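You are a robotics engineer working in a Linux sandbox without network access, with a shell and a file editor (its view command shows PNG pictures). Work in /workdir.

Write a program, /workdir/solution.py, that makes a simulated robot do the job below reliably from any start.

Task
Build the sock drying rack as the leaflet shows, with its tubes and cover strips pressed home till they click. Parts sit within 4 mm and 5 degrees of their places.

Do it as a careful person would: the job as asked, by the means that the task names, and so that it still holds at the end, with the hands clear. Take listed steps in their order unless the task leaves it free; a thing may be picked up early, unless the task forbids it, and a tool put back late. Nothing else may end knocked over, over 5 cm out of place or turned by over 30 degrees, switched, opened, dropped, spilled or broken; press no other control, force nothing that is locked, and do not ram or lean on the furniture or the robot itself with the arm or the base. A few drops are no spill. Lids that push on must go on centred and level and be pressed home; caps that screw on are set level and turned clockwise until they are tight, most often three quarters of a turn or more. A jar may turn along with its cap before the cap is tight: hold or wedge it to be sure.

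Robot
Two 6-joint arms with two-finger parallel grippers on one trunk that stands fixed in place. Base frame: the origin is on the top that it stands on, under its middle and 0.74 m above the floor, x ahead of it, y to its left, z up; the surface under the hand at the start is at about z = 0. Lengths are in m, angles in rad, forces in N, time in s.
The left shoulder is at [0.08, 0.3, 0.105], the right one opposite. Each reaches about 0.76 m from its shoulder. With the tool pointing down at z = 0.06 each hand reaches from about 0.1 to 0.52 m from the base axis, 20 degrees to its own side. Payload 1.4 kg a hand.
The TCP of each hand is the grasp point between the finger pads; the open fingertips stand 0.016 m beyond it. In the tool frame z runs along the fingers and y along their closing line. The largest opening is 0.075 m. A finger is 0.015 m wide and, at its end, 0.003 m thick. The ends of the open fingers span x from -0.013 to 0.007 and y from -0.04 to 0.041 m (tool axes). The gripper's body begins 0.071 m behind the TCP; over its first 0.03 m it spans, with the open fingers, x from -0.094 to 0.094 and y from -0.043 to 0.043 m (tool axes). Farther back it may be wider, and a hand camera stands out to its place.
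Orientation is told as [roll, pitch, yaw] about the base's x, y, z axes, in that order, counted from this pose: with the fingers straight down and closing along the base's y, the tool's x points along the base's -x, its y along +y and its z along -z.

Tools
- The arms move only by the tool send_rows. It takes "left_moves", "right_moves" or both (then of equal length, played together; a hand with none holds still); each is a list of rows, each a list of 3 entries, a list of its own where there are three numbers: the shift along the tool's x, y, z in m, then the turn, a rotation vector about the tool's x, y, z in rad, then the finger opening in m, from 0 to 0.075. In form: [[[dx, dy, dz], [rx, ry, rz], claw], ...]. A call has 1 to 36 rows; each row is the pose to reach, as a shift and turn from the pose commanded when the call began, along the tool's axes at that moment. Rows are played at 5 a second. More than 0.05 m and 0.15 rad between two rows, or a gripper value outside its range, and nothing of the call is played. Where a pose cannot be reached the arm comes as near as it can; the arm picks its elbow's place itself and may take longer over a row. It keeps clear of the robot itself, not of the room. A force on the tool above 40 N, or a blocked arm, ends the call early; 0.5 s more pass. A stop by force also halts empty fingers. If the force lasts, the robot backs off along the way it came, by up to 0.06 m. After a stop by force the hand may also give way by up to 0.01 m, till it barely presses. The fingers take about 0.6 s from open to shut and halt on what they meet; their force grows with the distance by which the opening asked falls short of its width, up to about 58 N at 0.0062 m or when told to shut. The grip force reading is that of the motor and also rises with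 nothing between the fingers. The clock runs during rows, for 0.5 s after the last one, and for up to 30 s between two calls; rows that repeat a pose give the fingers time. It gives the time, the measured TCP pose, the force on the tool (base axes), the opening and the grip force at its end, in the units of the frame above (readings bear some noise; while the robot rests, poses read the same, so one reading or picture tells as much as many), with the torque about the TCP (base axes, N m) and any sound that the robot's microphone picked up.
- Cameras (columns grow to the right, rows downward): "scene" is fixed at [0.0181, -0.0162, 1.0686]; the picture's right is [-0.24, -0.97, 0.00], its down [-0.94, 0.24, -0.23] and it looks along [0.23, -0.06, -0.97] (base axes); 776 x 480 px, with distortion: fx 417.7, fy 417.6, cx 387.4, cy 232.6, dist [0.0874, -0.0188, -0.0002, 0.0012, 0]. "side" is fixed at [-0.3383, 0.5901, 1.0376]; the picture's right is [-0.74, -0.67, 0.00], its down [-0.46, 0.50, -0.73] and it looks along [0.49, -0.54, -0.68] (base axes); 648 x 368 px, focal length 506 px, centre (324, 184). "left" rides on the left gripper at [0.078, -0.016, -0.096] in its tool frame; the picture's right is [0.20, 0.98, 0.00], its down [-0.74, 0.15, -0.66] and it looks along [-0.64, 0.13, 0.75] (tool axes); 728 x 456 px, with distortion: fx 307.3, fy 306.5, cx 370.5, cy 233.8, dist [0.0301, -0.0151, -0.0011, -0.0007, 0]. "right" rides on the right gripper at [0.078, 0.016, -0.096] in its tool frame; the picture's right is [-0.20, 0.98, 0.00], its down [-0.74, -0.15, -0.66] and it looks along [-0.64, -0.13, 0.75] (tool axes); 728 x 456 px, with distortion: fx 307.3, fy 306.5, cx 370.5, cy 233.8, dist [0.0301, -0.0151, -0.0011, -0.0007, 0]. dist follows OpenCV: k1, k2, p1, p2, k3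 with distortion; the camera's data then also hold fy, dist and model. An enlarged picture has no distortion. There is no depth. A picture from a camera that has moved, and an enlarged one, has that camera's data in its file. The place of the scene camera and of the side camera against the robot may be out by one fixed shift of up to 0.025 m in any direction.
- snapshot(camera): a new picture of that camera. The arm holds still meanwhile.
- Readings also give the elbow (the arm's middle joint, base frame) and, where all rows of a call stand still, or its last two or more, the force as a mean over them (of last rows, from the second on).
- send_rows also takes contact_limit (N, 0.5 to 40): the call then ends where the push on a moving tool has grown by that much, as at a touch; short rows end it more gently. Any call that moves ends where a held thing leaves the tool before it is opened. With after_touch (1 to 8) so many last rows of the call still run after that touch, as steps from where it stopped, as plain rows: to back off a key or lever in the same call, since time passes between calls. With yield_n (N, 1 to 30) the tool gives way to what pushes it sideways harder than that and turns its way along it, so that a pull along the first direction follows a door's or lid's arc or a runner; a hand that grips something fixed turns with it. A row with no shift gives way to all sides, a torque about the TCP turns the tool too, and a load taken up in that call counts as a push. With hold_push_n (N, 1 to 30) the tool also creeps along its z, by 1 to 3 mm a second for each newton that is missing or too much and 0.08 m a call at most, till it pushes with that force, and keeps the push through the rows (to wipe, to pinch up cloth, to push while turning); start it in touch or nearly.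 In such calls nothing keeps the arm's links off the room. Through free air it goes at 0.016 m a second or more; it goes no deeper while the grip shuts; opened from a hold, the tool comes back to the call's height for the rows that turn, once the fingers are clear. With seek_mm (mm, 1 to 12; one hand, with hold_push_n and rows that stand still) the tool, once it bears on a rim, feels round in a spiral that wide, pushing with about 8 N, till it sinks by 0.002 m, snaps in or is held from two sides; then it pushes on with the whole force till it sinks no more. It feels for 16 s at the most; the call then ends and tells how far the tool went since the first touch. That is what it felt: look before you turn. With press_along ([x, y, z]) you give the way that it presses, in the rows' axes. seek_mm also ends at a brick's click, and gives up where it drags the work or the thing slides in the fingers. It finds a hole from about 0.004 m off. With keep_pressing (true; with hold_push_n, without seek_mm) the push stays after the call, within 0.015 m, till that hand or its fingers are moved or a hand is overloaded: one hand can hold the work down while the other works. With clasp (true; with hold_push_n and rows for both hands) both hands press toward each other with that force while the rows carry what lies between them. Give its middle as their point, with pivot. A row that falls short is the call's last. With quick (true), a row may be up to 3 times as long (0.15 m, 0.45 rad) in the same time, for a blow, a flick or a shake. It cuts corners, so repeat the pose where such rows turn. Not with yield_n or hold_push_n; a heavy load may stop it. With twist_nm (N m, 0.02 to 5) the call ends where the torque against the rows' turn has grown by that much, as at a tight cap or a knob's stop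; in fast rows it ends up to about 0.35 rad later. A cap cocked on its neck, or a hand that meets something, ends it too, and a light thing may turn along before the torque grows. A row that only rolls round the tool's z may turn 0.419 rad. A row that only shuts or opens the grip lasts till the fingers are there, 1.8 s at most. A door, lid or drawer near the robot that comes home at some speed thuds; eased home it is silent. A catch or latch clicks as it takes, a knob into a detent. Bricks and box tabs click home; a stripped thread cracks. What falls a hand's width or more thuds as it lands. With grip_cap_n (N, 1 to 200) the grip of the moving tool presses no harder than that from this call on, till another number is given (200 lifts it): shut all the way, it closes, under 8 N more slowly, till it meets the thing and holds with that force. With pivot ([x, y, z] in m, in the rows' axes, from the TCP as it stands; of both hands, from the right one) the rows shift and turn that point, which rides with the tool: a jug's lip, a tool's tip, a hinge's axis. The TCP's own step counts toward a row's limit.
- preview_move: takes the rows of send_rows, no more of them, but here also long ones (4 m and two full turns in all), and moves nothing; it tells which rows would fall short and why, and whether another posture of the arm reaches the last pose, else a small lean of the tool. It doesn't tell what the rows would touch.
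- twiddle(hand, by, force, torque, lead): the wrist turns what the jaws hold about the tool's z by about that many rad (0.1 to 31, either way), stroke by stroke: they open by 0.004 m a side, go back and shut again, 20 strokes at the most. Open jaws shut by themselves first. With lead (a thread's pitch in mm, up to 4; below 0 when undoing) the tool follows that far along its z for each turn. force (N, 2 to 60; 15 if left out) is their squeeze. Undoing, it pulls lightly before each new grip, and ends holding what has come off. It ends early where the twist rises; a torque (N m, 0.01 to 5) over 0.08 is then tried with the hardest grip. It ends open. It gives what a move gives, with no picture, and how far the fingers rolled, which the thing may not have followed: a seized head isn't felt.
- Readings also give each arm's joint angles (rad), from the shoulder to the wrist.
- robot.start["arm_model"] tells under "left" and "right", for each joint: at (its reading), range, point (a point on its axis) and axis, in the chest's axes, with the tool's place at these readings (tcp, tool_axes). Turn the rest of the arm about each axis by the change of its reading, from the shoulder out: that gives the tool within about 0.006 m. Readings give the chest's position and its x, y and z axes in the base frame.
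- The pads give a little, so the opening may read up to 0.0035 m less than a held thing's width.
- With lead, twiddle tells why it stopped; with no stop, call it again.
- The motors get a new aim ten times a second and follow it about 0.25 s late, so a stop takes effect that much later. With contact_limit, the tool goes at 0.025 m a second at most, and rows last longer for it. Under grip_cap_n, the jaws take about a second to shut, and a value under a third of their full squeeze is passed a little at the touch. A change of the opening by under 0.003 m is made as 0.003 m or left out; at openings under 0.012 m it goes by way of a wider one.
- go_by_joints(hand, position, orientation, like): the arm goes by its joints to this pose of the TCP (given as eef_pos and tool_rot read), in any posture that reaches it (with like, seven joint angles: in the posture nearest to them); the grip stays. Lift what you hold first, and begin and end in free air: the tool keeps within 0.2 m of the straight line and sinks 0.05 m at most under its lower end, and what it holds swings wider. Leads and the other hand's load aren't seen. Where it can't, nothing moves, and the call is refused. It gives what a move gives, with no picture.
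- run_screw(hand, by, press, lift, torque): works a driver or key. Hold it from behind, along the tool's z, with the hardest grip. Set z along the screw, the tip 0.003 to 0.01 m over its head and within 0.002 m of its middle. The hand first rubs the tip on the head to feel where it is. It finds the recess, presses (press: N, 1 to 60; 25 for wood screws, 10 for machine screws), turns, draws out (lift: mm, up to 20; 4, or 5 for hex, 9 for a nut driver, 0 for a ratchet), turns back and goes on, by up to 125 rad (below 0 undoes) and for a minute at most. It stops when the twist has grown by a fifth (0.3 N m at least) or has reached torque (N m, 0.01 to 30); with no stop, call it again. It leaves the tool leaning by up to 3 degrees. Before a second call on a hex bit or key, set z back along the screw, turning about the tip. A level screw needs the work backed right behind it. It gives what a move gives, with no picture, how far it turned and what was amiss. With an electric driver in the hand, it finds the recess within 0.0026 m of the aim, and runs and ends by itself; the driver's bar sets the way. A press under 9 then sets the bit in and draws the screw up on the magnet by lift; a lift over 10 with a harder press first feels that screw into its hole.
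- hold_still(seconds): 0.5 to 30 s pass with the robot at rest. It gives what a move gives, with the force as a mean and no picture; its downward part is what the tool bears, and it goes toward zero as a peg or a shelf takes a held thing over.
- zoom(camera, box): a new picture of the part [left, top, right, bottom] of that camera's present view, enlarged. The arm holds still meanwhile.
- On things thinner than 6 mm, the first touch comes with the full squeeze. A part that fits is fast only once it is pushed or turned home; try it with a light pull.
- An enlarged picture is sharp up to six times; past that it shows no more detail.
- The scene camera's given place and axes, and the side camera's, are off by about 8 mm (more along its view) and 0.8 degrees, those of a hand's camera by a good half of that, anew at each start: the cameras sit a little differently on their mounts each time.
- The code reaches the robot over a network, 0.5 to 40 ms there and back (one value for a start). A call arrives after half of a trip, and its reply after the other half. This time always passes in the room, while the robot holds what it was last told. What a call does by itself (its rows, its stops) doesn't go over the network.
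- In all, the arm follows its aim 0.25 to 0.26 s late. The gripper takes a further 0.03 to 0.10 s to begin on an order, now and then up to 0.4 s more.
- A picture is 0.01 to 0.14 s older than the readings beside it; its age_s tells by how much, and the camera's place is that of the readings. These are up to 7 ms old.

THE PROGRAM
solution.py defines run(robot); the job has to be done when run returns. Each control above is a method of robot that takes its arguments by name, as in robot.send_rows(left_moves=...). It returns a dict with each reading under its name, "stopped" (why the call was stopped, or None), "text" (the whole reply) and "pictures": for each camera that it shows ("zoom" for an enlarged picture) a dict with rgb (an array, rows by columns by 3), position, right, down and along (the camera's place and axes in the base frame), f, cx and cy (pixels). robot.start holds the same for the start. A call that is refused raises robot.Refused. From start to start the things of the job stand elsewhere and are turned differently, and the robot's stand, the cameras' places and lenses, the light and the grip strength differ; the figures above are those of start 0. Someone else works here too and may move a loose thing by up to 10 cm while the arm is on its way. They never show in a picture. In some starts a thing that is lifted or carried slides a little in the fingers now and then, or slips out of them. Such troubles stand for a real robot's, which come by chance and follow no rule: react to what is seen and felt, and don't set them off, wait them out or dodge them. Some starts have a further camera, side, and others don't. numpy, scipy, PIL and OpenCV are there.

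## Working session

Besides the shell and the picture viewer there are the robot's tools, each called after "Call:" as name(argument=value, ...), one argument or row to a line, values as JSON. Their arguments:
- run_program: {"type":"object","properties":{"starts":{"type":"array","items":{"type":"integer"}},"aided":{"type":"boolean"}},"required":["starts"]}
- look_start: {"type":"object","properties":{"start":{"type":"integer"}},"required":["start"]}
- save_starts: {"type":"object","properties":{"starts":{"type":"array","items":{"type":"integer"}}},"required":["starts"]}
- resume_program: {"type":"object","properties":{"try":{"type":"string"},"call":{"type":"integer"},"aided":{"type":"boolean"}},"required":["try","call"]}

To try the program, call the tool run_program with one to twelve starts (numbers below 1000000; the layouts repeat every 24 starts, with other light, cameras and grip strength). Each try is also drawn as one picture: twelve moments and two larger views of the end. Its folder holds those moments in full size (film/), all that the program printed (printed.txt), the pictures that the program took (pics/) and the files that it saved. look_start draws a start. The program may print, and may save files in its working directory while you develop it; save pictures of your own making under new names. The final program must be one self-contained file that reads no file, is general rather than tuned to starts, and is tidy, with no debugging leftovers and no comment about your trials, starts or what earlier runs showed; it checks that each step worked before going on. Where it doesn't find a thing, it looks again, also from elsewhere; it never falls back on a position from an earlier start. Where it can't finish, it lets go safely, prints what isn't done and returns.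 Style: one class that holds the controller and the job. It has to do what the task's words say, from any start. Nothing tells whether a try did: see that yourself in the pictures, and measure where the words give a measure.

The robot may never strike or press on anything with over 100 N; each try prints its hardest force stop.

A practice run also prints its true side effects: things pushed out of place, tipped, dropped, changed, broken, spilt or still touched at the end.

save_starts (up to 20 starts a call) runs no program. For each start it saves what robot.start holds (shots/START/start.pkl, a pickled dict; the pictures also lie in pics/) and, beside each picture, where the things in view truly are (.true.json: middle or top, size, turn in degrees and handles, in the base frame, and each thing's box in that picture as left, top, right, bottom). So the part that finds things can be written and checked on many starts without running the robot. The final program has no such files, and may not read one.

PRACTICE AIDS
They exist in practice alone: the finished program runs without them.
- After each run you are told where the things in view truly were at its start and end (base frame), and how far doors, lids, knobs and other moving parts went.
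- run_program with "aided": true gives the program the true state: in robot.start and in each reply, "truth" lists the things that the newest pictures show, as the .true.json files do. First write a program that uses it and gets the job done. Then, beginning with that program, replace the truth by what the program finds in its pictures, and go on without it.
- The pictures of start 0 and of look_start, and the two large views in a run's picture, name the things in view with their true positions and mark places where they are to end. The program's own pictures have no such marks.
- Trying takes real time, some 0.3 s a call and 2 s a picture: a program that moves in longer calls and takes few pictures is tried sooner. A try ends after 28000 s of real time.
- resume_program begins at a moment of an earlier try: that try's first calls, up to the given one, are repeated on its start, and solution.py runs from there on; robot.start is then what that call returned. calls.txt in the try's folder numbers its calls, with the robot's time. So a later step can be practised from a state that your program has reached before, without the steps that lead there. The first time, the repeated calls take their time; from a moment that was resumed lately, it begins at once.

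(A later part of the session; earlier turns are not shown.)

```bash
cd /workdir && cat -n src/plan.py
```

```text
     1	
     2	
     3	# ---------------------------------------------------------------- planning
     4	
     5	def chain(*beads):
     6	    """Spheres (x, y, z, radius); between two given ones comes the count of steps from one to the next."""
     7	    steps = [np.linspace(a, b, count + 1)[1:] for a, count, b in zip(beads[::2], beads[1::2], beads[2::2])]
     8	    return np.vstack([beads[0], *steps])
     9	
    10	
    11	def bar_grasps(height, offsets):
    12	    """Tool poses across a lying bar, and how awkward each is."""
    13	    offset, tilt = (grid.ravel() for grid in np.meshgrid(offsets, np.radians(np.arange(-30, 46, 7.5))))
    14	    poses = shifted(np.outer(offset, EX) + height * UP) @ turned(1, -tilt) @ TOOL_DOWN
    15	    return poses, ((offset - 0.01) / 0.06) ** 2 + (tilt / 0.7) ** 2
    16	
    17	
    18	def side_grasps(middle, height, offsets):
    19	    """The same across a bar that lies on its side, facing either end."""
    20	    poses, awkward = bar_grasps(height, offsets)
    21	    return shifted(middle * UP) @ turned(0, np.pi / 2) @ either_way(2, poses), np.tile(awkward, 2)
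    22	
    23	
    24	def tube_grasps(heights, tilts, short=0.0):
    25	    """Tool poses on a standing tube, with the TCP so much short of its axis, and how awkward each is."""
    26	    height, tilt = (grid.ravel() for grid in np.meshgrid(heights, np.radians(tilts)))
    27	    poses = shifted(np.outer(height, UP) - np.outer(short * np.sign(tilt), EX)) @ turned(1, -tilt) @ TOOL_DOWN
    28	    return poses, ((height - 0.085) / 0.06) ** 2 + ((np.abs(tilt) - 0.6) / 0.5) ** 2
    29	
    30	
    31	def with_makeshifts(usual, makeshifts):
    32	    """Adds grasps that are meant for a part which has fallen."""
    33	    return np.concatenate([usual[0], makeshifts[0]]), np.r_[usual[1], makeshifts[1] + 25]
    34	
    35	
    36	def fingertip_poses():
    37	    """Tool poses that put the lowest corner of the shut fingertips on a spot."""
    38	    tilt, roll = (np.radians(grid.ravel()) for grid in np.meshgrid(np.arange(5, 56, 5), np.arange(-135, 181, 45)))
    39	    corners = np.outer(0.0015 + 0.004 * np.cos(roll), EX) + 0.0145 * UP
    40	    return turned(1, -tilt) @ TOOL_DOWN @ turned(2, roll) @ shifted(-corners), (tilt / 0.6) ** 2 + (roll / 3) ** 2
    41	
    42	
    43	def either_way(axis, turns):
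    44	    """The given turns of a part, each also with its ends swapped about that axis."""
    45	    return np.concatenate([turns, turned(axis, np.pi) @ turns])
    46	
    47	
    48	def handling(widths, opening, depth, grasps, alike, beads, ends, leeway=(0,)):
    49	    """How a kind of part is handled: `widths` are the gaps of a grip along its y and its z, `depth` is how far it
    50	    goes into its seat, `alike` are the turns that leave it looking the same, and `leeway` the steps by which
    51	    the hand may be askew where reach is short."""
    52	    return SimpleNamespace(widths=widths, opening=opening, depth=depth, grasps=grasps[0], awkward=grasps[1],
    53	                           alike=alike, beads=np.vstack(beads), ends=np.array(ends, float), leeway=np.array(leeway))
    54	
    55	
    56	SPINS = np.radians(np.arange(0, 360, 12))
    57	LEEWAY = range(-4, 5)
    58	ALONG_BAR = np.linspace(-0.08, 0.08, 9)
    59	TUBE_GRASPS = with_makeshifts(tube_grasps((0.085, 0.1, 0.12, 0.14), np.arange(15, 70, 9)),
    60	                              tube_grasps((0.09, 0.115, 0.14), (-90, -75, -60, -47, 60, 70, 80, 90), 0.0085))
    61	RAIL_GRASPS = with_makeshifts(bar_grasps(0.033, ALONG_BAR), side_grasps(0.028, 0.007, (-0.034, 0, 0.034)))
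    62	ROD_GRASPS = with_makeshifts(bar_grasps(0.006, (-0.085, -0.06, -0.03, 0, 0.03, 0.06, 0.085)),
    63	                             bar_grasps(0.0095, (-0.085, -0.04, 0, 0.04, 0.085)))
    64	FLAT_GRASPS = bar_grasps(0.0175, ALONG_BAR)
    65	STRIP_GRASPS = with_makeshifts(FLAT_GRASPS, side_grasps(STRIP_TOP / 2, 0.0175, ALONG_BAR[::2]))
    66	FACE_DOWN = either_way(2, [shifted(STRIP_TOP * UP) @ turned(0, np.pi)])  # the two ways to turn a strip over
    67	HANDLING = {
    68	    "tube": handling((0.016, 0.016), 0.046, 0.028, TUBE_GRASPS, either_way(0, turned(2, SPINS)),
    69	                     [chain((0, 0, 0.008, TUBE_R), 9, (0, 0, 0.152, TUBE_R))], [(0, 0, 0), (0, 0, 0.06)]),
    70	    "rail": handling((0.02, 0.022), 0.042, 0.017, RAIL_GRASPS, either_way(2, [np.eye(4)]),
    71	                     [chain((-0.1, 0, 0.029, 0.012), 12, (0.1, 0, 0.029, 0.012)),
    72	                      chain((-SOCKET_Y, 0, 0.012, 0.014), 1, (SOCKET_Y, 0, 0.012, 0.014))],
    73	                     [(-SOCKET_Y, 0, 0), (SOCKET_Y, 0, 0)], LEEWAY),
    74	    "rod": handling((0.01, 0.01), 0.028, 0.012, ROD_GRASPS, either_way(2, turned(0, SPINS)),
    75	                    [chain((-0.126, 0, 0, 0.006), 18, (0.126, 0, 0, 0.006))], [(-SOCKET_X, 0, 0), (SOCKET_X, 0, 0)]),
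    76	    "strip": handling((0.02, 0.01), 0.042, 0.008, STRIP_GRASPS, either_way(2, [np.eye(4)]),
    77	                      [chain((-0.103, y, 0.005, 0.005), 12, (0.103, y, 0.005, 0.005)) for y in (-0.005, 0.005)],
    78	                      [(-PEG_X, 0, 0), (PEG_X, 0, 0)], LEEWAY)}
    79	HANDLING["tube"].alike[len(SPINS):, 2, 3] = TUBE_LENGTH
    80	HANDLING["spot"] = handling((0, 0), 0, 0.006, fingertip_poses(), turned(2, SPINS), [(0, 0, 0.005, 0)], [(0, 0, 0)])
    81	HOVER = 0.008  # gap under a part while it is lined up with its seat
    82	LEAST_OUTREACH = 0.045
    83	SLANTS = (0, 0.07, 0.14, 0.21, 0.28)
    84	PRESSES = (14, 22, 28, 34)  # N, tried in turn till a part clicks
    85	
    86	LINK_BEADS = {1: chain((0, 0, 0.19, 0.038), 2, (0, 0, 0.27, 0.045)),
    87	              2: chain((-0.03, 0, 0.02, 0.07), 1, (-0.06, 0, 0.1, 0.04), 3, (-0.06, 0, 0.245, 0.045)),
    88	              3: chain((-0.02, 0, 0.07, 0.06))}
    89	PALM_BEADS = np.vstack([chain((-0.05, 0, -0.18, 0.045), 2, (-0.05, 0, -0.11, 0.042))]
    90	                       + [chain((-0.084, y, -0.076, 0.016), 3, (-0.004, y, -0.076, 0.016)) for y in (-0.032, 0, 0.032)])
    91	FINGER_BEADS = chain((-0.002, 0, -0.05, 0.0105), 4, (0.004, 0, -0.014, 0.0035), 4, (0.005, 0, 0.013, 0.002), 1,
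    92	                     (-0.003, 0, 0.013, 0.002), 4, (-0.025, 0, -0.016, 0.003), 3, (-0.045, 0, -0.043, 0.008), 3,
    93	                     (-0.088, 0, -0.059, 0.009))
    94	
    95	
    96	def arm_beads(arm, q, gap, load=None):
    97	    """Centres and radii of spheres that fill an arm in the postures q; `load` holds more, in the tool's frame."""
    98	    fingers = [FINGER_BEADS + np.outer(gap / 2 + FINGER_BEADS[:, 3], (0, side, 0, 0)) for side in (-1, 1)]
    99	    eye = arm.camera.local[:3, 3]
   100	    camera = chain((0, eye[1], -0.116, 0.013), 2, (0.05, eye[1], -0.116, 0.013), 1, (*(eye + (0.009, 0, -0.011)), 0.03))
   101	    sets = [*LINK_BEADS.items(), (6, np.vstack([PALM_BEADS, camera, *fingers]))] + ([] if load is None else [(6, load)])
   102	    frames = true_frames(arm.hand, arm.errors, q)
   103	    centres = [beads[..., :3] @ frames[:, link, :3, :3].transpose(0, 2, 1) + frames[:, link, None, :3, 3]
   104	               for link, beads in sets]
   105	    radii = [beads.reshape(-1, *beads.shape[-2:])[0, :, 3] for _, beads in sets]
   106	    return np.float32(np.concatenate(centres, 1)), np.float32(np.concatenate(radii))
   107	
   108	
   109	def load_beads(kind, grasps):
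   110	    """The spheres of a held part in the tool's frame."""
   111	    beads = HANDLING[kind].beads
   112	    placed = np.c_[beads[:, :3], np.ones(len(beads))] @ np.swapaxes(inv(grasps), -1, -2)
   113	    placed[..., 3] = beads[:, 3]
   114	    return placed
   115	
   116	
   117	def obstacles_of(things, other_arm=None):
   118	    """The rounded boxes that an arm has to keep clear of."""
   119	    boxes = [(where(thing) @ shifted(row[:3]), row[3:]) for thing in things for row in thing.shape.bulk]
   120	    if other_arm:
   121	        centres, radii = arm_beads(other_arm, other_arm.q[None], 0)
   122	        boxes += [(shifted(centre), (0, 0, 0, r + 0.035)) for centre, r in zip(centres[0], radii) if r > 0.02]
   123	        boxes += [(where(other_arm.tool) @ shifted((-0.04, 0, -0.04)), (0.05, 0.05, 0.05, 0.02))]
   124	    frames, sizes = np.float32(inv([T for T, _ in boxes])), np.float32([size for _, size in boxes])
   125	    return SimpleNamespace(turns=frames[:, :3, :3].transpose(1, 2, 0).copy(), shifts=frames[:, :3, 3].T,
   126	                           halves=sizes[:, :3].T, radii=sizes[:, 3])
   127	
   128	
   129	def distance_to(obstacles, centres, radii):
   130	    """The least distance from each row of spheres to the obstacles."""
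   131	    nearest = []
   132	    for points in np.array_split(centres.reshape(-1, 3), 1 + centres.size // 6000):
   133	        squares = sum(np.maximum(np.abs(points @ turn + shift) - half, 0) ** 2
   134	                      for turn, shift, half in zip(obstacles.turns, obstacles.shifts, obstacles.halves))
   135	        nearest.append((np.sqrt(squares) - obstacles.radii).min(1))
   136	    return (np.concatenate(nearest).reshape(centres.shape[:2]) - radii).min(1)
   137	
   138	
   139	def rest_on(part, bearers, eye):
   140	    """Raises and tilts a fallen part along the line of sight, just enough for it to lie on what is under it."""
   141	    beads = load_beads(part.kind, inv(where(part)))
   142	    close = np.linalg.norm(np.diff(beads, axis=0), axis=1) < 0.02
   143	    beads = np.vstack([beads, *np.linspace(beads[:-1][close], beads[1:][close], 4)])
   144	    middle = beads[:, :3].mean(0)
   145	    sight = unit(eye - middle)
   146	    lift, tilt = (grid.ravel() for grid in np.meshgrid(np.arange(0, 0.06, 0.002), np.arange(-14, 15) * 0.025))
   147	    moves = np.c_[np.outer(lift, sight), np.outer(tilt, unit(np.cross(sight, beads[1, :3] - beads[0, :3])))]
   148	    moves = shifted(middle) @ untwist(moves) @ shifted(-middle)
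   149	    centres = np.array([apply(move, beads[:, :3]) for move in moves])
   150	    sunk = distance_to(obstacles_of(bearers), centres, beads[:, 3]) < -0.004
   151	    best = np.argmin(sunk + lift + 0.05 * np.abs(tilt))
   152	    part.local = shifted(0.003 * UP * bool(lift[best] or tilt[best])) @ moves[best] @ part.local
   153	
   154	
   155	def surroundings(things, other_arm):
   156	    """The obstacles for an arm, and those of them that are no part of the robot."""
   157	    obstacles = obstacles_of(things, other_arm)
   158	    obstacles.outer = obstacles_of([thing for thing in things if thing.kind != "body"])
   159	    return obstacles
   160	
   161	
   162	def clearance(arm, q, gap, load, obstacles):
   163	    """The least distance, in each posture, to the obstacles and from the hand to the upper arm.
   164	    Near the shoulder the arm strays little, so a distance there counts threefold."""
   165	    shoulder = true_frames(arm.hand, arm.errors, q)[:, None, 1, :3]
   166	    root = shoulder[..., 3] + np.linspace(0.05, 0.17, 6)[:, None] * shoulder[..., 2]
   167	    centres, radii = arm_beads(arm, q, gap, load)
   168	    upper, hand = slice(len(LINK_BEADS[1])), slice(sum(map(len, LINK_BEADS.values())), None)
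   169	    own = np.linalg.norm(centres[:, hand, None] - centres[:, None, upper], axis=3) - radii[hand, None] - radii[upper]
   170	    return np.min([distance_to(obstacles, centres, radii), own.min((1, 2)),
   171	                   3 * distance_to(obstacles.outer, root, 0.035)], 0)
   172	
   173	
   174	GUARDED = obstacles_of([make_thing("guard", np.eye(4))])
   175	
   176	
   177	def guard_clearance(arm, q):
   178	    """How far postures are from those that the robot refuses as too near to its own body."""
   179	    beads = np.array([(-0.037, 0, -0.075, 0.08), (0.085, arm.camera.local[1, 3], -0.111, 0.03),
   180	                      (-0.002, -0.039, -0.008, 0.032), (-0.002, 0.039, -0.008, 0.032)])
   181	    frames = shifted(ARM_FOOT[arm.hand]) @ link_frames(q)
   182	    centres = beads[:, :3] @ frames[:, 6, :3, :3].transpose(0, 2, 1) + frames[:, 6, None, :3, 3]
   183	    upper_arm = np.linspace(frames[:, 1, :3, 3], frames[:, 2, :3, 3], 9, axis=1)
   184	    own = np.linalg.norm(centres[:, None] - upper_arm[:, :, None], axis=3) - beads[:, 3] - 0.03
   185	    return np.minimum(distance_to(GUARDED, centres, beads[:, 3]), own.min((1, 2)))
   186	
   187	
   188	def outreach(q):
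   189	    """How far the wrist stands out from the arm's upright axis; near it, the arm's yaw is ill defined."""
   190	    wrist = link_frames(q)[..., 4, :, 3]
   191	    return wrist[..., 0] * np.cos(q[..., 0]) + wrist[..., 1] * np.sin(q[..., 0])
   192	
   193	
   194	def posture(arm, T):
   195	    return motor_angles(arm.hand, arm.errors, T @ inv(arm.bias))
   196	
   197	
   198	def easy_posture(arm, T, pivot=(0, 0, 0)):
   199	    """Postures that bring the tool to T, swung outward about a point of it as far as the wrist's limit demands."""
   200	    out = T[..., :3, 3] - T[..., :3, :3] @ TCP_OFFSET - ARM_FOOT[arm.hand]
   201	    yaw, T = np.arctan2(out[..., 1], out[..., 0]), T @ shifted(pivot)
   202	    for _ in range(9):
   203	        q = posture(arm, T @ inv(shifted(pivot)))
   204	        excess = np.nan_to_num(np.maximum(q[..., 3] - Q_HIGH[3], (Q_LOW[2] - q[..., 2]) / 3) + 0.04, nan=0.15)
   205	        if np.all(excess < 0.002):
   206	            break
   207	        swing = turned(2, yaw) @ turned(1, -0.8 * np.clip(excess, 0, 0.25)) @ turned(2, -yaw)
   208	        T[..., :3, :3] = (swing @ T)[..., :3, :3]
   209	    return q
   210	
   211	
   212	def stations(kind, T):
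   213	    """Where the tool passes when it takes or sets down a part at T: empty, there, hovering, and clear above."""
   214	    depth = HANDLING[kind].depth
   215	    lean = T[..., 2:3, 1]
   216	    between_fingers = unit(UP - lean * T[..., :3, 1] - lean ** 2 * T[..., :3, 2])
   217	    away = T @ shifted((0, 0, -0.055)) if kind == "tube" else shifted(0.045 * between_fingers) @ T
   218	    return away, T, shifted((depth + HOVER) * UP) @ T, shifted((depth + 0.035) * UP) @ T
   219	
   220	
   221	def press_offset(arm, q, point, force, slant=0.0):
   222	    """By how much the motors' aim has to lead the posture q for the tool to press down at a point.
   223	    With a slant, that share of the force goes outward, away from the arm's foot."""
   224	    outward = turned(2, q[..., 0])[..., :3, 0]
   225	    push = force * (slant * outward - UP)[..., None, :]
   226	    return joint_torques(true_frames(arm.hand, arm.errors, q), point, push) * (1 / STIFFNESS + ERROR_MEAN[6:12])
   227	
   228	
   229	def press_costs(arm, q):
   230	    """For each slant: how hard it is to press from the postures q; inf where the robot would not take such an aim."""
   231	    tips, costs = true_frames(arm.hand, arm.errors, q)[:, 6, :3, 3], []
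   232	    for slant in SLANTS:
   233	        aim = q + press_offset(arm, q, tips, PRESSES[-2], slant)
   234	        taken = (headroom(aim) > 0) & (outreach(aim) > 0.7 * LEAST_OUTREACH) & (guard_clearance(arm, aim) > 0.008)
   235	        costs.append(np.where(taken, (np.abs(aim - q)[:, 3:].max(1) / 0.35) ** 2 + 15 * slant, np.inf))
   236	    return np.array(costs)
   237	
   238	
   239	def visit_costs(arm, kind, poses, grasps, obstacles, seating):
   240	    """How hard it is to take or seat a part at poses, given in rows with one for each grasp; inf if impossible."""
   241	    T = (poses @ grasps).reshape(-1, 4, 4)
   242	    costs = np.full(len(T), np.inf)
   243	    able = np.flatnonzero(headroom(joint_angles(inv(shifted(ARM_FOOT[arm.hand])) @ T)) > -0.1)
   244	    away, at, hover, above = stations(kind, T[able])
   245	    q = np.array([easy_posture(arm, away), posture(arm, at), posture(arm, hover), easy_posture(arm, above)])
   246	    room = headroom(q[1:3]).min(0)
   247	    good = (room > 0.04) & (headroom(q).min(0) > 0.01) & (outreach(q).min(0) > LEAST_OUTREACH)
   248	    able, q, room = able[good], q[:, good], room[good]
   249	    if len(able):
   250	        how, load = HANDLING[kind], load_beads(kind, grasps[able % len(grasps)])
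   251	        space = np.min([clearance(arm, q[0], how.opening, None, obstacles) - 0.006,
   252	                        clearance(arm, q[1], how.opening, None, obstacles),
   253	                        clearance(arm, q[3], how.widths[0], load, obstacles) - 0.006], 0)
   254	        stretch = 2 * ramp(q[2, :, 2], 1.0, 0.4) + ramp(np.abs(q[1, :, 4]), 0.7, 1.3) + ramp(outreach(q[1]), 0.13, 0.04)
   255	        guard = np.min([guard_clearance(arm, postures) for postures in q], 0)
   256	        effort = (3 * ramp(space, 0.012, 0) ** 3 + 2 * ramp(room, 0.2, 0.04) ** 2 + 2 * stretch ** 2
   257	                  + 16 * ramp(guard, 0.035, -0.005) ** 2 + (space < 0.0005) * (50 - 5000 * space))
   258	        costs[able] = np.where((space > -0.0018) & (guard > -0.005), effort, np.inf)
   259	        if seating and kind in ("tube", "spot"):
   260	            costs[able] += np.minimum(press_costs(arm, q[1]).min(0), np.inf if kind == "spot" else 8)
   261	    return costs.reshape(len(poses), -1)
   262	
   263	
   264	def best_visits(arm, kind, pose, grasps, obstacles, seating=False):
   265	    """For each grasp: the least cost of a visit to a part at that pose, and the turn of the part that gives it.
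   266	    Where reach is short, a bar is seated leaning over, or taken askew so that the fingers swing it round."""
   267	    how = HANDLING[kind]
   268	    if seating:
   269	        askew = turned(0, np.outer(0.07 * how.leeway, np.ones(len(grasps))))
   270	    else:
   271	        askew = shifted(grasps[:, :3, 3]) @ turned(2, 0.17 * how.leeway)[:, None] @ shifted(-grasps[:, :3, 3])
   272	    turns = (how.alike[:, None, None] @ askew).reshape(-1, *grasps.shape)
   273	    steps = np.tile(np.abs(how.leeway), len(how.alike))[:, None]
   274	    costs = visit_costs(arm, kind, pose @ turns, grasps, obstacles, seating) + 2 * (steps > 0) + 0.6 * steps ** 2
   275	    return costs.min(0), turns[costs.argmin(0), np.arange(len(grasps))]
   276	
   277	
   278	LEVERS = np.array([0.4, 0.4, 0.35, 0.25, 0.2, 0.12])  # m that the hand moves per rad of each joint
   279	
   280	
   281	def span(a, b):
   282	    return np.linalg.norm((b - a) * LEVERS, axis=-1)
   283	
   284	
   285	def find_route(start, goal, space_at, rng):
   286	    """Postures from start to goal with free straight moves between them (two random trees), or None."""
   287	    ends = np.array([start, goal])
   288	    least = space_at(ends)
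   289	    least = np.minimum(0.7 * least, least - 0.002)
   290	
   291	    def free(a, b):
   292	        q = np.linspace(a, b, 2 + int(span(a, b) / 0.012))
   293	        return np.all(space_at(q) >= np.minimum((least + 0.12 * span(ends, q[:, None])).min(1), 0.035))
   294	
   295	    trees = [[[start]], [[goal]]]
   296	    route = [start, goal] if free(start, goal) else None
   297	    for attempt in range(1500):
   298	        if route:
   299	            return shorten(route, free, rng)
   300	        side = attempt % 2
   301	        aim = start + rng.uniform() * (goal - start) + rng.normal((0, -0.25, -0.25, 0, 0, 0), 0.25 + attempt / 1500)
   302	        branch = min(trees[side], key=lambda path: span(path[-1], aim))
   303	        step = (aim - branch[-1]) * min(1, rng.uniform(0.03, 0.25) / span(branch[-1], aim))
   304	        node = np.clip(branch[-1] + step, Q_LOW + 0.05, Q_HIGH - 0.05)
   305	        if free(branch[-1], node):
   306	            trees[side].append(branch + [node])
   307	            other = min(trees[1 - side], key=lambda path: span(path[-1], node))
   308	            if free(node, other[-1]):
   309	                route = (branch + [node] + other[::-1])[::-1 if side else 1]
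   310	    return None
   311	
   312	
   313	def shorten(route, free, rng):
   314	    for _ in range(12):
   315	        i, j = np.sort(rng.integers(len(route), size=2))
   316	        if j > i + 1 and free(route[i], route[j]):
   317	            route = route[:i + 1] + route[j:]
   318	    return route
   319	
   320	
   321	def paced(a, b, step=0.04):
   322	    """Postures for the rows from a to b, easing in and out, with the tool moving by at most `step` a row."""
   323	    if headroom(b) < -0.2:
   324	        raise RuntimeError("a pose is out of reach")
   325	    for count in range(1, 400):
   326	        share = (1 - np.cos(np.linspace(0, np.pi, count + 1))) / 4 + np.linspace(0, 0.5, count + 1)
   327	        q = a + share[:, None] * (b - a)
   328	        tool = link_frames(q)[:, 6]
   329	        moves = np.linalg.norm(twist(inv(tool[:-1]) @ tool[1:]).reshape(-1, 2, 3), axis=2)
   330	        if np.all(moves < (step, 3.1 * step)) and np.abs(np.diff(q, axis=0)).max() < 4 * step:
   331	            break
   332	    return list(q[1:])
```

```bash
cd /workdir && cat src/dev.py exp/flip2.py; cat seg.sh; ls runs/056_start1 runs/056_start1/film; ./seg.sh 56 1 590 1240 | cut -c1-220 | head -120
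```

```text
# ======== dev only
import sys,pickle,time,traceback,os
np.set_printoptions(precision=1,suppress=True,linewidth=170)
DEV=SimpleNamespace(times={},truth=[],n=0,b=None,t=0,calls=0,t0=time.time(),out=open('log.txt','w',buffering=1))
def say(*a): print(f'[{DEV.calls} {DEV.t:.0f}s]',*a,file=DEV.out)
NAMES={'rack base':('base',.017),'notched rail':('rail',.0235),'cover strip':('strip',.005),'drying rod':('rod',0),'upright tube':('tube',.08),'tube holder':('holder',.016)}
def mid(t): return apply(where(t),[0,0,dict(NAMES.values()).get(t.kind,0)])
def versus(t):
    c=[x for x in DEV.truth if NAMES.get(x['name'],'?')[0]==t.kind]
    if not c: return f'{t.kind}@{mid(t)*1000}'
    x=min(c,key=lambda x:np.linalg.norm(x['centre']-mid(t)))
    return f"{t.kind} true {np.array(x['centre'])*1000} tilt {x['tilt']} est-true {(mid(t)-x['centre'])*1000}"
class Spy:
    def __init__(s,r): s.r=r;s.start=r.start;s.Refused=r.Refused
    def __getattr__(s,n):
        def f(**k):
            t=time.time();r=getattr(s.r,n)(**k);e=DEV.times.setdefault(n+k.get('camera',''),[0,0]);e[0]+=1;e[1]+=time.time()-t;DEV.calls+=1;DEV.t=r.get('time',DEV.t)
            if r.get('truth') and r.get('pictures'):
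                DEV.truth=r['truth']+([x for x in DEV.truth if all(x['name']!=y['name'] or np.abs(np.subtract(x['centre'],y['centre'])).max()>.003 for y in r['truth'])] if n=='zoom' else [])
            if r.get('pictures'): os.makedirs('rp',exist_ok=True);pickle.dump((n,k,[{a:b for a,b in p.items() if a!='rgb'} for p in r['pictures'].values()][0],r.get('truth')),open(f'rp/{DEV.calls}.pkl','wb'))
            extra=[l for l in r['text'].split('\n') if l and not l.startswith(('time','left_','right_','chest','taken','left joints allow','right joints allow','stops so far'))]
            if r.get('stopped'): say('STOPPED',r['stopped'])
            if extra and n not in('zoom',): say('TEXT',n,extra)
            return r
        return f
_fit=fit_edges
def fit_edges(views,things,free,occ,rounds=9):
    before=[t.local for t in free];F=_fit(views,things,free,occ,rounds);DEV.n+=1
    os.makedirs('fits',exist_ok=True);tile([draw(F,v) for v in views],min(2,len(views)),f'fits/{DEV.n:03d}.jpg')
    sup={}
    for g in F.groups: sup.setdefault((g.view.camera,),None) if 0 else None
    kinds=sorted({t.kind for t in things})
    say(f'  fit {DEV.n}',' | '.join(c.kind+': '+' '.join('%s %.2f/%d'%(k,*s) for k in kinds for s in[support(F,[t for t in things if t.kind==k],c)] if s[1]) for c in {id(v.camera):v.camera for v in views}.values()))
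    if len(free)<5: say('     ',*[f'{t.kind} {twist(inv(b)@t.local)*1000}' for t,b in zip(free,before)])
    return F
def wrap(name,after=None,before=None):
    f=getattr(RackBuilder,name)
    def g(self,*a,**k):
        if before: before(self,*a,**k)
        r=f(self,*a,**k)
        if after: after(self,r,*a,**k)
        return r
    setattr(RackBuilder,name,g)
def dpose(A,B): return np.r_[B[:3,3]-A[:3,3],twist(B@inv(A))[3:]]*1000
wrap('survey',lambda s,r:[say(versus(t)) for DEV.truth in[s.robot.start.get('truth',[])] for t in s.things] if not s.arms[0].sightings else 0)
wrap('calibrate',lambda s,r,a:say('errors',a.hand,len(a.sightings),a.errors*1000))
wrap('settle',lambda s,r,a,q,*k,**kw:say('settle',dpose(link_frames(q)[6],link_frames(a.q)[6])))
DEV.trail=[]
DEV.joints=open('joints.txt','w',buffering=1)
def played(s,r,a,*k,**kw):
    DEV.trail.append(where(a.tool)[:3,3]);names=[f.name for f in traceback.extract_stack() if f.name not in('g','played')][-3:]
    print(DEV.calls,a.hand,'/'.join(names),a.load.kind if a.load else '-',*np.r_[DEV.q0,a.command-a.sag,a.sag+np.zeros(6),a.q].round(4).tolist(),file=DEV.joints)
wrap('play',played,lambda s,a,*k,**kw:setattr(DEV,'q0',a.q))
wrap('draw_out',lambda s,r,*a:r or say('!! STUCK'))
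wrap('glide',lambda s,r,a,T,*k,**kw:say('glide',dpose(T,where(a.tool)),'F',r[a.hand+'_ft_force'],'gap',a.gap,*(['trail',*[(p-T[:3,3])@T[:3,:3]*1000 for p in DEV.trail]] if kw else [])),lambda *a,**k:DEV.trail.clear())
wrap('press',lambda s,r,a,T,p,f:say('press',f,dpose(T,where(a.tool)),'F',r.get(a.hand+'_mean force')))
_hits=agreement
def agreement(F,t):
    r=_hits(F,t);say('  hits',r);return r
wrap('look',lambda s,r,a,loose=(),*k,**kw:[say('   ',versus(t)) for t in [*loose,a.load] if t and t.shape])
_mis=misplacement
def misplacement(p,T):
    r=_mis(p,T);f=sys._getframe(1).f_code.co_name
    if f!='inspect' or abs(r).max()>.0015: say('misplaced',f,p.kind,r.ravel()*1000)
    return r
_align=align
def align(v,t,m,*a,**k):
    b=m.local;r=_align(v,t,m,*a,**k);d=twist(inv(b)@m.local)*1000
    if r: say('  ALIGN',m.kind,t[0].kind,d)
    return r
wrap('insert',lambda s,r,*a:say('inserted' if r else '!! MISS'))
wrap('post_watcher',lambda s,r,a,t:say('watcher',s.other(a).watching,where(s.other(a).camera)[:3,3]*1000,s.other(a).q))
wrap('pick',before=lambda s,a,p,g:say('==== PICK',a.hand,p.kind,mid(p)*1000,'grasp',g[:3,3]*1000,np.degrees(np.arctan2(g[0,2],-g[2,2])).round()))
wrap('place',lambda s,r,a,t:say('==== PLACED' if s.part.seat else '==== LAID',s.part.kind,apply(inv(where(t)),mid(s.part))*1000),lambda s,a,t:say('==== PLACE',s.part.kind,t.local[:3,3]*1000,where(t)[:3,3]*1000))
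wrap('best_turn',lambda s,r,a,p,T,g:say('turn',np.degrees(Rotation.from_matrix(r[:3,:3]).as_euler('xyz')),'q',(posture(a,where(T)@r@g)*100).round(),'guard',guard_clearance(a,posture(a,where(T)@r@g)[None])*1000))
wrap('opening_for',lambda s,r,a,p,T:r>HANDLING[p.kind].opening+.001 and say('!! wide',round(r*1000)))
wrap('put_back',before=lambda s,a:say('!! PUTBACK'))
wrap('lose',before=lambda s,t:say('!! LOSE',t.kind,mid(t)*1000))
wrap('try_out',lambda s,r,t,*a:say('  try',t.kind,round(r[0],2),mid(t)*1000))
wrap('locate',lambda s,r,t,c:say('locate',t.kind,bool(r),versus(t)))
def keep(s,r):
    for t in s.of_kind(s.part.kind): t.seat and say('   ',versus(t))
    dump(s,f'st/{DEV.calls}.pkl')
wrap('inspect',keep)
wrap('recover',before=lambda s,a:a is s.arms[0] and say('!! TROUBLE',traceback.format_exc().strip().split('\n')[-1],'IN',[f.name for f in traceback.extract_tb(sys.exc_info()[2]) if f.name!='g']))
wrap('press_with_fingertips',before=lambda s,t:say('==== PRESS'))
def dump(s,name,extra=None):
    cams=[s.scene]+[a.camera for a in s.arms]+[SimpleNamespace(view=s.outset)]*bool(s.outset);rgb=[c.view.rgb for c in cams]
    for c in cams: c.view.rgb=None
    os.makedirs(name.split('/')[0],exist_ok=True);pickle.dump({**{k:v for k,v in vars(s).items() if k not in('robot','troubles')},'extra':extra},open(name,'wb'))
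    for c,x in zip(cams,rgb): c.view.rgb=x
wrap('look',before=lambda s,a,loose=(),subject=None,sliding=None:dump(s,f'lk/{DEV.calls}.pkl',(a,loose,subject,sliding)))
_run=run;RESUME=None
def run(robot):
    try:
        if RESUME:
            b=RackBuilder.__new__(RackBuilder);vars(b).update(pickle.loads(RESUME));b.robot=Spy(robot);b.troubles=RuntimeError,ValueError,robot.Refused
            for a in b.arms: a.sag=0;a.in_step=False
            b.outset=b.snapshot(b.scene);b.assemble()
        else: _run(Spy(robot))
    except Exception: say(traceback.format_exc());print(traceback.format_exc()[-600:])
    print('real',round(time.time()-DEV.t0),'cpu',round(time.process_time()),{k:(a,round(b)) for k,(a,b) in DEV.times.items()})
wrap('turn_over',lambda s,r,a:say('!! TURNED to',r.hand,'gap',r.gap,'grasp',s.grasp_of(r)[:3,3]*1000),lambda s,a:say('!! TURN',a.hand))

# dev only: one strip is turned upside down on purpose before it is first seated
_S=int(re.search(r'start(\d+)',os.getcwd())[1]);DEV.seen=[]
def _mark(s,a,p,g):
    if p.kind=='strip' and p.serial not in DEV.seen:
        DEV.seen.append(p.serial)
        if len(DEV.seen)==1+_S%2: p.astray,p.balks=True,2;say('!! SPOIL')
wrap('pick',before=_mark)
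#!/bin/bash
# seg.sh RUN START FROM TO : compact log between two calls
python3 - "$@" <<'P'
import sys,re,numpy as np
r,s,a,b=map(int,sys.argv[1:5]);full=len(sys.argv)>5;base=np.zeros(3)
for l in open(f'/workdir/runs/{r:03d}_start{s}/log.txt'):
    m=re.match(r'\[(\d+) \d+s\] +(.*)',l)
    if not m: continue
    n,t=int(m[1]),m[2];e=re.search(r'est-true \[(.*)\]',t)
    if e and t.startswith('base'): base=np.array(e[1].split(),float);continue
    if not a<=n<=b: continue
    if e: t=t[:e.start()]+'err '+str((np.array(e[1].split(),float)-base).round(1))
    if not full:
        if t.startswith(('fit','settle','misplaced height')): continue
        if t.startswith('link'):
            if 'grip' not in t: continue
            t=t[t.index('grip'):]
    print(n,re.sub(r' +',' ',t).replace('[ ','[').replace('misplaced ','')[:200],end='\n' if full or not t.startswith('grip') else ' | ')
P
runs/056_start1:
calls.txt
film
film.png
fits
joints.txt
lk
log.txt
pics
printed.txt
rp
solution.py
st

runs/056_start1/film:
00_0s.png
01_111s.png
02_316s.png
03_629s.png
04_898s.png
05_1178s.png
06_1537s.png
07_1733s.png
08_2014s.png
09_2159s.png
10_2348s.png
11_2586s.png
591 base [-0. 0.1 0. -0.7 -0.2 0.1]
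592 base [0. -0.3 -0. 0.4 -0. 0.1]
592 strip true [247. 222. 194.] tilt 0 err [0.8 1.2 0.8]
592 !! SPOIL
592 ==== PICK left strip [136.2 -49.6 5. ] grasp [60. 0. 17.5] 38.0
592 turn [0. 0. 0.] q [-134. 29. 201. 22. -14. -22.] guard [36.5]
597 strip true [137. -57. 5.] tilt 0 err [0.7 -0.4 1. ]
597 pick strip [0.6 0.3 1.8 0.8 0.5 0.2]
599 glide [0.4 0.4 1.4 -6.9 -6.3 1.9] F [0.8, 1.0, 2.7] gap 0.0425 trail [-1.3 0.9 -1.8] [-0.6 0.7 -1.2]
601 glide [1.9 0.6 -3.6 1.7 1.7 2.5] F [0.6, 1.1, -2.4] gap 0.0187
603 base [-0. 0.2 0. -0.9 -0.1 0. ]
604 base [-0.1 -0.1 -0. 0.4 0. 0.2]
604 strip true [247. 222. 194.] tilt 0 err [0.7 1.3 0.9]
604 !! TURN left
607 grip [0.2 0.8 -0.7 -40.2 -18.8 -4.7] | 607 strip true [420. 5. 370.] tilt 88 err [2.5 1.8 -0.9]
613 strip true [421. 5. 371.] tilt 88 err [1.6 1.1 0.2]
614 glide [0.3 0.8 -0.5 1.8 1.9 5.9] F [-2.0, -3.1, -2.5] gap 0.055 trail [-0.2 0.6 0.8]
617 glide [-1.4 0.9 1.6 -1.9 -0.2 6.3] F [1.4, 3.9, 1.1] gap 0.0187
619 !! TURNED to right gap 0.0187 grasp [20.3 0. 16.5]
619 ==== PLACE strip [373.5 -124.4 0. ] [373.5 -124.4 0. ]
619 turn [0. 0. 0.] q [63. 49. 164. 97. -4. -84.] guard [185.5]
622 watcher True [10.6 159.7 195.8] [-1.5 -0.8 2.2 0.9 -0.5 -0.7]
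625 grip [0.9 -0.5 -1.2 1.3 -0.9 1.8] | 625 strip true [376. -129. 51.] tilt 178 err [0.2 0.2 -0.1]
629 grip [1.5 -0.5 -1.2 -0.5 2.9 0.8] | 629 strip true [373. -132. 19.] tilt 180 err [0.5 1.3 0.1]
629 line_up strip [-1.1 1.6 14.5 -1.3 1.6 13.7]
630 glide [0.4 0.8 2. 6.3 -7.8 -1.3] F [0.0, 0.6, 1.6] gap 0.0187
631 glide [-0.2 0.4 2.2 4.5 -5.6 -1.2] F [-4.6, -2.8, -0.2] gap 0.0187
632 press 6 [-0.4 1.1 -0.4 6.7 -2.9 -1.2] F [-1.24, -0.19, 2.37]
635 grip [1.9 -0.5 -1.6 -1.9 2.6 1.3] | 635 strip true [374. -131. 6.] tilt 180 err [0.1 0.9 -0. ]
635 insert strip [-0.4 2.2 0.7 -0.7 2.3 1.3]
635 inserted
638 glide [0.4 -0.2 -1.6 -2.6 3.3 0.2] F [0.6, -0.2, -2.3] gap 0.0417
641 strip true [374. -131. 6.] tilt 180 err [0.4 0.7 -0.9]
641 ==== LAID strip [2. 0.3 5.1]
646 base [-0. 0.2 0. -0.8 -0.1 -0. ]
647 base [0. -0.2 -0. 0.4 0. -0.1]
647 strip true [247. 222. 194.] tilt 0 err [0.7 1.2 0.9]
647 ==== PICK left strip [373.3 -122.3 5.1] grasp [0. 0. 17.5] 38.0
647 turn [0. 0. 180.] q [-85. 77. 125. 62. 45. 65.] guard [234.6]
653 ALIGN strip strip [0. -5. 0. -0. -0. -0.]
653 ALIGN strip strip [47. -0. -0. -0. -0. -0.]
653 hits -25.5
653 hits -60.599999999999994
653 strip true [402. -69. 5.] tilt 180 err [-16.7 -14.7 0.6]
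653 !! TROUBLE RuntimeError: the strip is no longer where it was IN ['assemble', 'advance', 'pick']
658 base [-0. 0.2 0. -0.8 -0.1 -0.1]
659 base [0. -0.2 -0. 0.5 -0. -0.1]
660 strip [0. -0. 0. 0. 0. 0.4]
660 !! LOSE strip [384.2 -75.7 5.6]
662 ALIGN strip strip [-24. -6. -0. 0. -0. 62.8]
662 strip [-0.9 -2.6 0. 0.2 0. -2.4]
662 try strip 0.13 [480.4 231.4 193.6]
663 strip [0. 0. 0. 0. 0. 0.]
663 strip [0. 0. 0. 0. 0. 0.]
663 try strip 0.0 [136.6 -49.4 6. ]
664 ALIGN strip strip [-0. -3. 0. 0. 0. -0.]
664 strip [-0.4 1.5 -0.2 -4.2 -0.7 7.2]
664 strip [-0. -0. -0.1 -0.1 -0.4 0.1]
664 try strip 1.0 [401.5 -60.5 4.7]
665 strip [-0.6 0. 2.9 8.3 6.8 0.1]
665 strip [-0. 0. -0. 6. 0.1 0.2]
665 try strip 0.54 [403. -60.8 10. ]
666 strip [0.1 0. -0. -0. 0. -0.2]
666 strip [0.8 0.2 -0. -0.3 0.1 -0.7]
666 try strip 0 [288. 246.9 15.7]
667 strip [0. 0. 0. 0. 0. 0.]
667 strip [0. -0. 0. -0. -0. 0.]
667 try strip 0 [288.5 246.1 20.7]
668 ALIGN strip strip [-33. -0. 0. 0. 0. 0.]
668 strip [0. 0. 0. 0. 0. 0.]
668 strip [0. 0. 0. 0. 0. 0.]
668 try strip 0 [273.3 360.8 21.2]
669 ALIGN strip strip [-33. 0. -0. 0. -62.8 0. ]
669 strip [0. 0. 0. 0. 0. 0.]
669 strip [0. 0. 0. 0. 0. 0.]
669 try strip 0 [273.4 360.5 26.2]
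670 strip [-1.7 0.7 -0.2 -16.1 0.2 2. ]
670 strip [0.7 0.5 -0.4 -11.2 1. -0.1]
670 try strip 0 [244.7 229.8 204.1]
671 ALIGN strip strip [-3. 0. 0. 0. 0. 0.]
671 strip [0.9 -0. 1.6 8.6 3. 0.9]
671 strip [0.7 -0. -0.7 -15.5 0.2 0.9]
671 try strip 0 [247. 229.7 209.7]
671 locate strip True strip true [402. -69. 5.] tilt 180 err [0.6 0.5 -0.3]
671 strip true [247. 222. 194.] tilt 0 err [0.7 1.3 0.9]
671 ==== PICK left strip [401.5 -60.5 4.7] grasp [0. 0. 17.5] 38.0
671 turn [0. 0. 180.] q [-71. 69. 138. 64. 51. 80.] guard [261.1]
677 strip true [402. -69. 5.] tilt 180 err [0.7 0.4 -0.4]
677 pick strip [0.1 -0.1 0.5 0.4 -0.1 -0.8]
680 glide [0.7 -0.8 -0. 2.1 -10. -0.4] F [-1.5, 2.7, 5.0] gap 0.0417 trail [-3.3 1.7 -4.1] [-2.1 1.2 -1.1] [-0.6 0.8 0.5]
682 glide [0.9 0. -7.8 5.5 5.2 0.8] F [0.3, 0.3, -2.4] gap 0.0187
682 ==== PLACE strip [0. -0. 39.] [469.2 255.1 188.5]
682 turn [12. 0. 180.] q [1. 36. 114. 139. 64. 147.] guard [180.3]
687 watcher True [194.5 76.1 260.4] [1. 0.1 1.5 0.3 -0.1 0.4]
690 ALIGN grip strip [0. 0. -1. 0. -0. 0.]
690 hits 371.7
690 hits 372.1
690 rail true [470. 246. 174.] tilt 0 err [0.4 0.9 -0.9]
690 strip true [473. 246. 250.] tilt 161 err [1. 0.3 -0.7]
694 ALIGN grip strip [-0. -0. -1. -0. 0. -0.]
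694 hits 386.70000000000005
694 hits 385.79999999999995
694 rail true [470. 246. 174.] tilt 0 err [0.6 0.9 -0.9]
694 strip true [470. 248. 210.] tilt 168 err [0.1 0.5 -0.6]
694 line_up strip [0.2 1.6 16.1 0.9 1.7 15.8]
698 ALIGN grip strip [0. -0. -1. 0. 0. 0.]
698 hits 394.6
698 hits 391.09999999999997
698 rail true [470. 246. 174.] tilt 0 err [0.4 0.9 -0.9]
698 strip true [469. 247. 207.] tilt 168 err [0.4 0.2 0. ]
698 line_up strip [-0.4 0.4 13.8 0. 0.5 13.4]
699 glide [-0.1 0.3 2.8 -2.1 -5.7 -0.3] F [5.4, 1.3, 5.3] gap 0.0187
700 glide [0.1 0.1 1.8 -2. -4.1 -1.5] F [2.9, 1.3, 5.9] gap 0.0187
701 press 6 [0. 1.2 1.1 0.3 -0.3 0.6] F [-1.18, -0.09, 4.76]
704 rail true [470. 246. 174.] tilt 0 err [0.5 0.7 -0.7]
704 strip true [469. 246. 196.] tilt 167 err [0.6 1.1 -0.2]
704 insert strip [-0. 0.3 2. 0.4 0.4 2.3]
704 inserted
707 glide [3.2 0.2 0.9 2. -51.4 0.5] F [6.2, 0.5, 4.4] gap 0.0417
710 rail true [470. 246. 174.] tilt 0 err [0.5 0.8 -0.8]Traceback (most recent call last):
  File "<stdin>", line 15, in <module>
BrokenPipeError: [Errno 32] Broken pipe
```

```bash
cd /workdir && ./seg.sh 56 1 815 990 | grep -v -E "^[0-9]+ (base|strip) \[|ALIGN|hits|try " | cut -c1-200 | head -130
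```

```text
815 press 14 [-2.4 -0.6 0.1 -3. 6.1 0.2] F [-1.28, 0.37, 11.58]
816 press 22 [-3.9 -0.3 -3.1 -2.1 18.7 0.2] F [0.53, 0.08, 22.02]
817 press 28 [-3.5 -0.8 -7.6 -0.1 33.1 -1. ] F [-1.66, 0.3, 24.26]
818 press 34 [-3.8 -0.8 -8.7 1.1 37.1 -1.8] F [0.98, -0.08, 32.22]
820 glide [-0.3 0.1 5.4 -5.1 -29.4 0.3] F [-5.1, 1.5, -5.6] gap 0.0
820 !! TROUBLE RuntimeError: the strip does not click IN ['assemble', 'advance', 'press_with_fingertips']
825 strip true [247. 222. 194.] tilt 0 err [0.8 1.3 0.9]
825 ==== PICK left strip [471. 254.6 193.4] grasp [80. 0. 17.5] 45.0
825 turn [0. 0. -170.3] q [-13. 47. 102. 130. 72. 104.] guard [188.4]
830 strip true [471. 246. 194.] tilt 180 err [1.1 0.4 -0.7]
830 pick strip [-0.1 -0.4 0.3 0.3 -0.3 -0.5]
834 glide [1.2 -0.6 -4.3 -2.3 6.3 -1.8] F [-2.5, 0.1, -2.6] gap 0.0417 trail [2.9 0.6 4. ] [3. 1.4 4.4] [2.5 1.1 4.3] [2.5 0.9 3.6]
835 !! LOSE strip [471. 254.3 193.3]
835 !! TROUBLE RuntimeError: the fingers missed the strip IN ['assemble', 'advance', 'pick']
837 glide [0.1 0.6 -4.7 -2.5 -73.5 0.4] F [4.5, 0.7, 3.8] gap 0.0413
857 locate strip True strip true [471. 246. 194.] tilt 180 err [0.1 0.3 0.1]
857 strip true [247. 222. 194.] tilt 0 err [0.8 1.2 0.9]
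857 strip true [471. 246. 194.] tilt 180 err [0.1 0.3 0.1]
857 ==== PRESS
861 rail true [470. 246. 174.] tilt 0 err [0.7 1.1 -0.4]
861 strip true [471. 246. 194.] tilt 180 err [0.4 0.4 -0.6]
864 glide [-0.6 0.5 4.4 -0.8 -7.8 1.3] F [5.6, -1.3, 5.0] gap 0.0
865 press 14 [-2.5 -0.2 1. -1.1 2.9 -1.6] F [-0.4, -0.08, 13.06]
866 press 22 [-3.9 -0.2 -2.3 1. 17.2 -1.9] F [-0.24, 0.09, 21.09]
867 press 28 [-3.2 -0.4 -6.8 2.6 30.3 -0.8] F [-1.28, 0.43, 24.71]
868 press 34 [-3.9 0.3 -7.8 2.9 33.8 0.4] F [0.18, 0.03, 31.72]
870 glide [-0.9 0.2 4.1 -4.7 -28.1 1. ] F [-4.8, 1.8, -5.5] gap 0.0
873 rail true [471. 246. 174.] tilt 0 err [-0.1 0.7 -0.3]
873 strip true [471. 245. 194.] tilt 180 err [0.9 1.6 -0.5]
877 glide [-0.6 0.8 4.7 -3.4 -12.4 -0.9] F [5.5, 0.0, 5.1] gap 0.0
878 press 14 [-2.2 1.1 0.6 8.3 2.7 -1.6] F [-0.87, 0.07, 11.91]
879 press 22 [-3.3 2.7 -3.4 12.8 15.6 -1.3] F [-1.43, -0.07, 19.83]
880 press 28 [-3. 1.9 -8.1 17. 27.2 -2.4] F [-1.11, 0.34, 25.12]
881 press 34 [-3.1 3. -9.3 19.6 32.7 0.2] F [0.33, -0.48, 32.57]
883 glide [-1.1 0. 6.1 -4. -23.3 -1.6] F [-6.5, 1.7, -6.7] gap 0.0
886 rail true [471. 246. 174.] tilt 0 err [0. 0.8 -0.3]
886 strip true [471. 245. 194.] tilt 180 err [0.8 1.5 -0.5]
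889 glide [0.2 0.1 3.3 0.2 -7.5 -1.1] F [4.6, 0.7, 4.1] gap 0.0
890 press 14 [-1.8 1.1 -0.3 4.8 8.7 3.9] F [1.35, 0.07, 14.89]
891 press 22 [-3. 0.6 -4.8 2.5 25.5 0.7] F [-0.34, -0.24, 20.51]
892 press 28 [-3. 1.7 -8.1 1.9 36.8 2.5] F [1.24, 0.24, 27.81]
893 press 34 [-3.3 1.8 -8.9 2.5 39.7 4.5] F [0.93, 0.53, 32.58]
895 glide [-0.7 -0.5 4.9 4.2 -18.1 0. ] F [-5.7, -2.0, -5.5] gap 0.0
898 rail true [470. 246. 174.] tilt 0 err [0.9 1. -0.2]
898 strip true [471. 246. 194.] tilt 180 err [0.6 0.3 0. ]
900 glide [-0.3 0.4 3.5 -3.2 -7.4 2.1] F [4.9, -1.5, 5.7] gap 0.0
901 press 14 [-1.2 -0.5 0.6 -6. 1.1 -2.7] F [0.47, -0.36, 14.05]
902 press 22 [-3.3 -0.8 -3.6 -3. 18.8 -3.5] F [-0.66, 0.4, 20.53]
903 press 28 [-2.7 -0.3 -7.5 -0.7 29.6 -2. ] F [-0.29, -0.03, 25.56]
904 press 34 [-3.4 -0.8 -8.7 -1.2 35. -4.2] F [0.24, 0.23, 32.49]
906 glide [0.6 0.2 4.2 -3.7 -11.7 -0.3] F [-6.5, 1.6, -6.6] gap 0.0
906 !! TROUBLE RuntimeError: the strip does not click IN ['assemble', 'advance', 'press_with_fingertips']
911 strip true [247. 222. 194.] tilt 0 err [0.9 1.1 0.9]
911 strip true [471. 246. 194.] tilt 180 err [0.9 0.4 0. ]
911 ==== PRESS
915 rail true [471. 246. 174.] tilt 0 err [0.2 0.7 -0.3]
915 strip true [471. 246. 194.] tilt 180 err [0.8 0.5 0. ]
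917 glide [-0. 0.3 3.9 1.2 -7. -0.3] F [4.5, 1.0, 5.6] gap 0.0
918 press 14 [-1. 1.6 0.6 6.8 3.2 2.2] F [1.86, 0.02, 15.5]
919 press 22 [-2.6 1.5 -4.4 9.4 22.8 1.7] F [-1.18, -0.31, 20.22]
920 press 28 [-2.7 2.6 -7.9 10.1 32.9 3.3] F [-0.74, -0.06, 24.73]
921 press 34 [-3. 2.8 -8.6 12. 38. 2.5] F [0.96, 0.1, 33.42]
923 glide [-1.4 -0.2 4.4 0.7 -13.4 -1.3] F [-6.5, -0.6, -6.3] gap 0.0
926 rail true [471. 246. 174.] tilt 0 err [-0.1 0.8 -0.4]
926 strip true [471. 246. 194.] tilt 180 err [0.3 0.3 -0.1]
928 glide [-0.6 -0.4 3.8 -1.6 -6.8 -1.3] F [3.9, -3.3, 6.3] gap 0.0
929 press 14 [-1.7 -0.5 -0.2 -1.3 7.4 -3.1] F [-1.3, 0.86, 12.84]
930 press 22 [-3.4 -0. -3.4 4.4 19.6 -2.8] F [0.18, -0.11, 22.21]
931 press 28 [-2.8 -0.6 -8.2 7.9 32.4 -2.4] F [-0.02, -0.1, 26.89]
932 press 34 [-3.3 -1.3 -9.5 8.9 38.6 -5.2] F [-0.32, 0.38, 32.78]
934 glide [-0.1 0.8 4.2 -11.8 -19.6 0.5] F [-5.4, 4.0, -5.7] gap 0.0
937 rail true [471. 246. 174.] tilt 0 err [-0.1 1. -0.4]
937 strip true [471. 246. 194.] tilt 180 err [0.8 0.6 -0.3]
941 glide [-1. -0.3 2.3 -2.3 1.1 0.7] F [5.3, -0.2, 5.4] gap 0.0
942 press 14 [-2.4 0.4 -0.7 0.6 7.5 1.7] F [-2.28, -0.62, 11.47]
943 press 22 [-4. 0.2 -4.3 0.6 22.7 1.4] F [-1.02, -0.45, 19.76]
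944 press 28 [-3.4 0.2 -8.7 -1. 34.3 2.1] F [-1.12, -0.28, 24.33]
945 press 34 [-3.9 -0.1 -9.6 -2.6 39.3 0.2] F [0.29, 0.27, 31.65]
947 glide [-0.6 -0.1 3.1 0.8 -18.4 -1.4] F [-5.8, -1.4, -6.0] gap 0.0
950 rail true [471. 246. 174.] tilt 0 err [0.1 0.9 -0.3]
950 strip true [471. 246. 194.] tilt 180 err [1. 0.4 -0.4]
953 glide [-0.4 0.1 3.3 -0.4 -2.5 2. ] F [5.3, 0.9, 5.8] gap 0.0
954 press 14 [-1.8 1.8 0.1 5.9 5.4 5.9] F [0.63, -0.42, 13.53]
955 press 22 [-3.3 2.1 -3.4 8.9 21.4 6.3] F [-0.04, 0.02, 20.73]
956 press 28 [-2.7 2.5 -8. 10.7 34.2 5.8] F [-0.43, -0.33, 25.11]
957 press 34 [-3.1 2.3 -8.8 12.4 38.1 6.8] F [0.61, -0.34, 32.21]
959 glide [-1. 0.5 5. -0.7 -16.6 0.8] F [-6.3, 0.0, -6.1] gap 0.0
959 !! TROUBLE RuntimeError: the strip does not click IN ['assemble', 'advance', 'press_with_fingertips']
964 strip true [247. 222. 194.] tilt 0 err [0.7 1.1 0.8]
964 ==== PICK left strip [470.9 254.5 193.6] grasp [-60. 0. 17.5] -30.0
964 turn [0. 0. 9.7] q [1. 43. 117. 140. 52. -187.] guard [180.5]
964 !! wide 54
968 strip true [471. 246. 194.] tilt 180 err [1.1 0.1 -0.9]
968 pick strip [0.1 -0.5 -0. 0.3 -0.4 -1. ]
970 glide [0. 0.4 -0.6 -4.1 0.2 0.7] F [0.7, -0.6, 1.8] gap 0.0534 trail [0.9 0.1 -3.3] [-0.7 -0.1 0.3]
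972 glide [-2.7 0.4 -13. 14.8 -38.9 -10.8] F [4.3, 0.9, -0.4] gap 0.0191
975 !! LOSE base [356.6 240.9 17. ]
977 locate base True base true [354. 224. 17.] tilt 0 err [-0.1 2.2 0. ]
977 strip true [242. 202. 195.] tilt 4 err [0.5 0.4 -0.4]
977 !! TURN left
982 grip [1.8 0.2 0.1 0.8 -5.1 -0.5] | 982 strip true [291. 81. 418.] tilt 87 err [-0.5 0. -1.4]
989 strip true [289. 80. 416.] tilt 87 err [1.8 0.4 -0.6]
```

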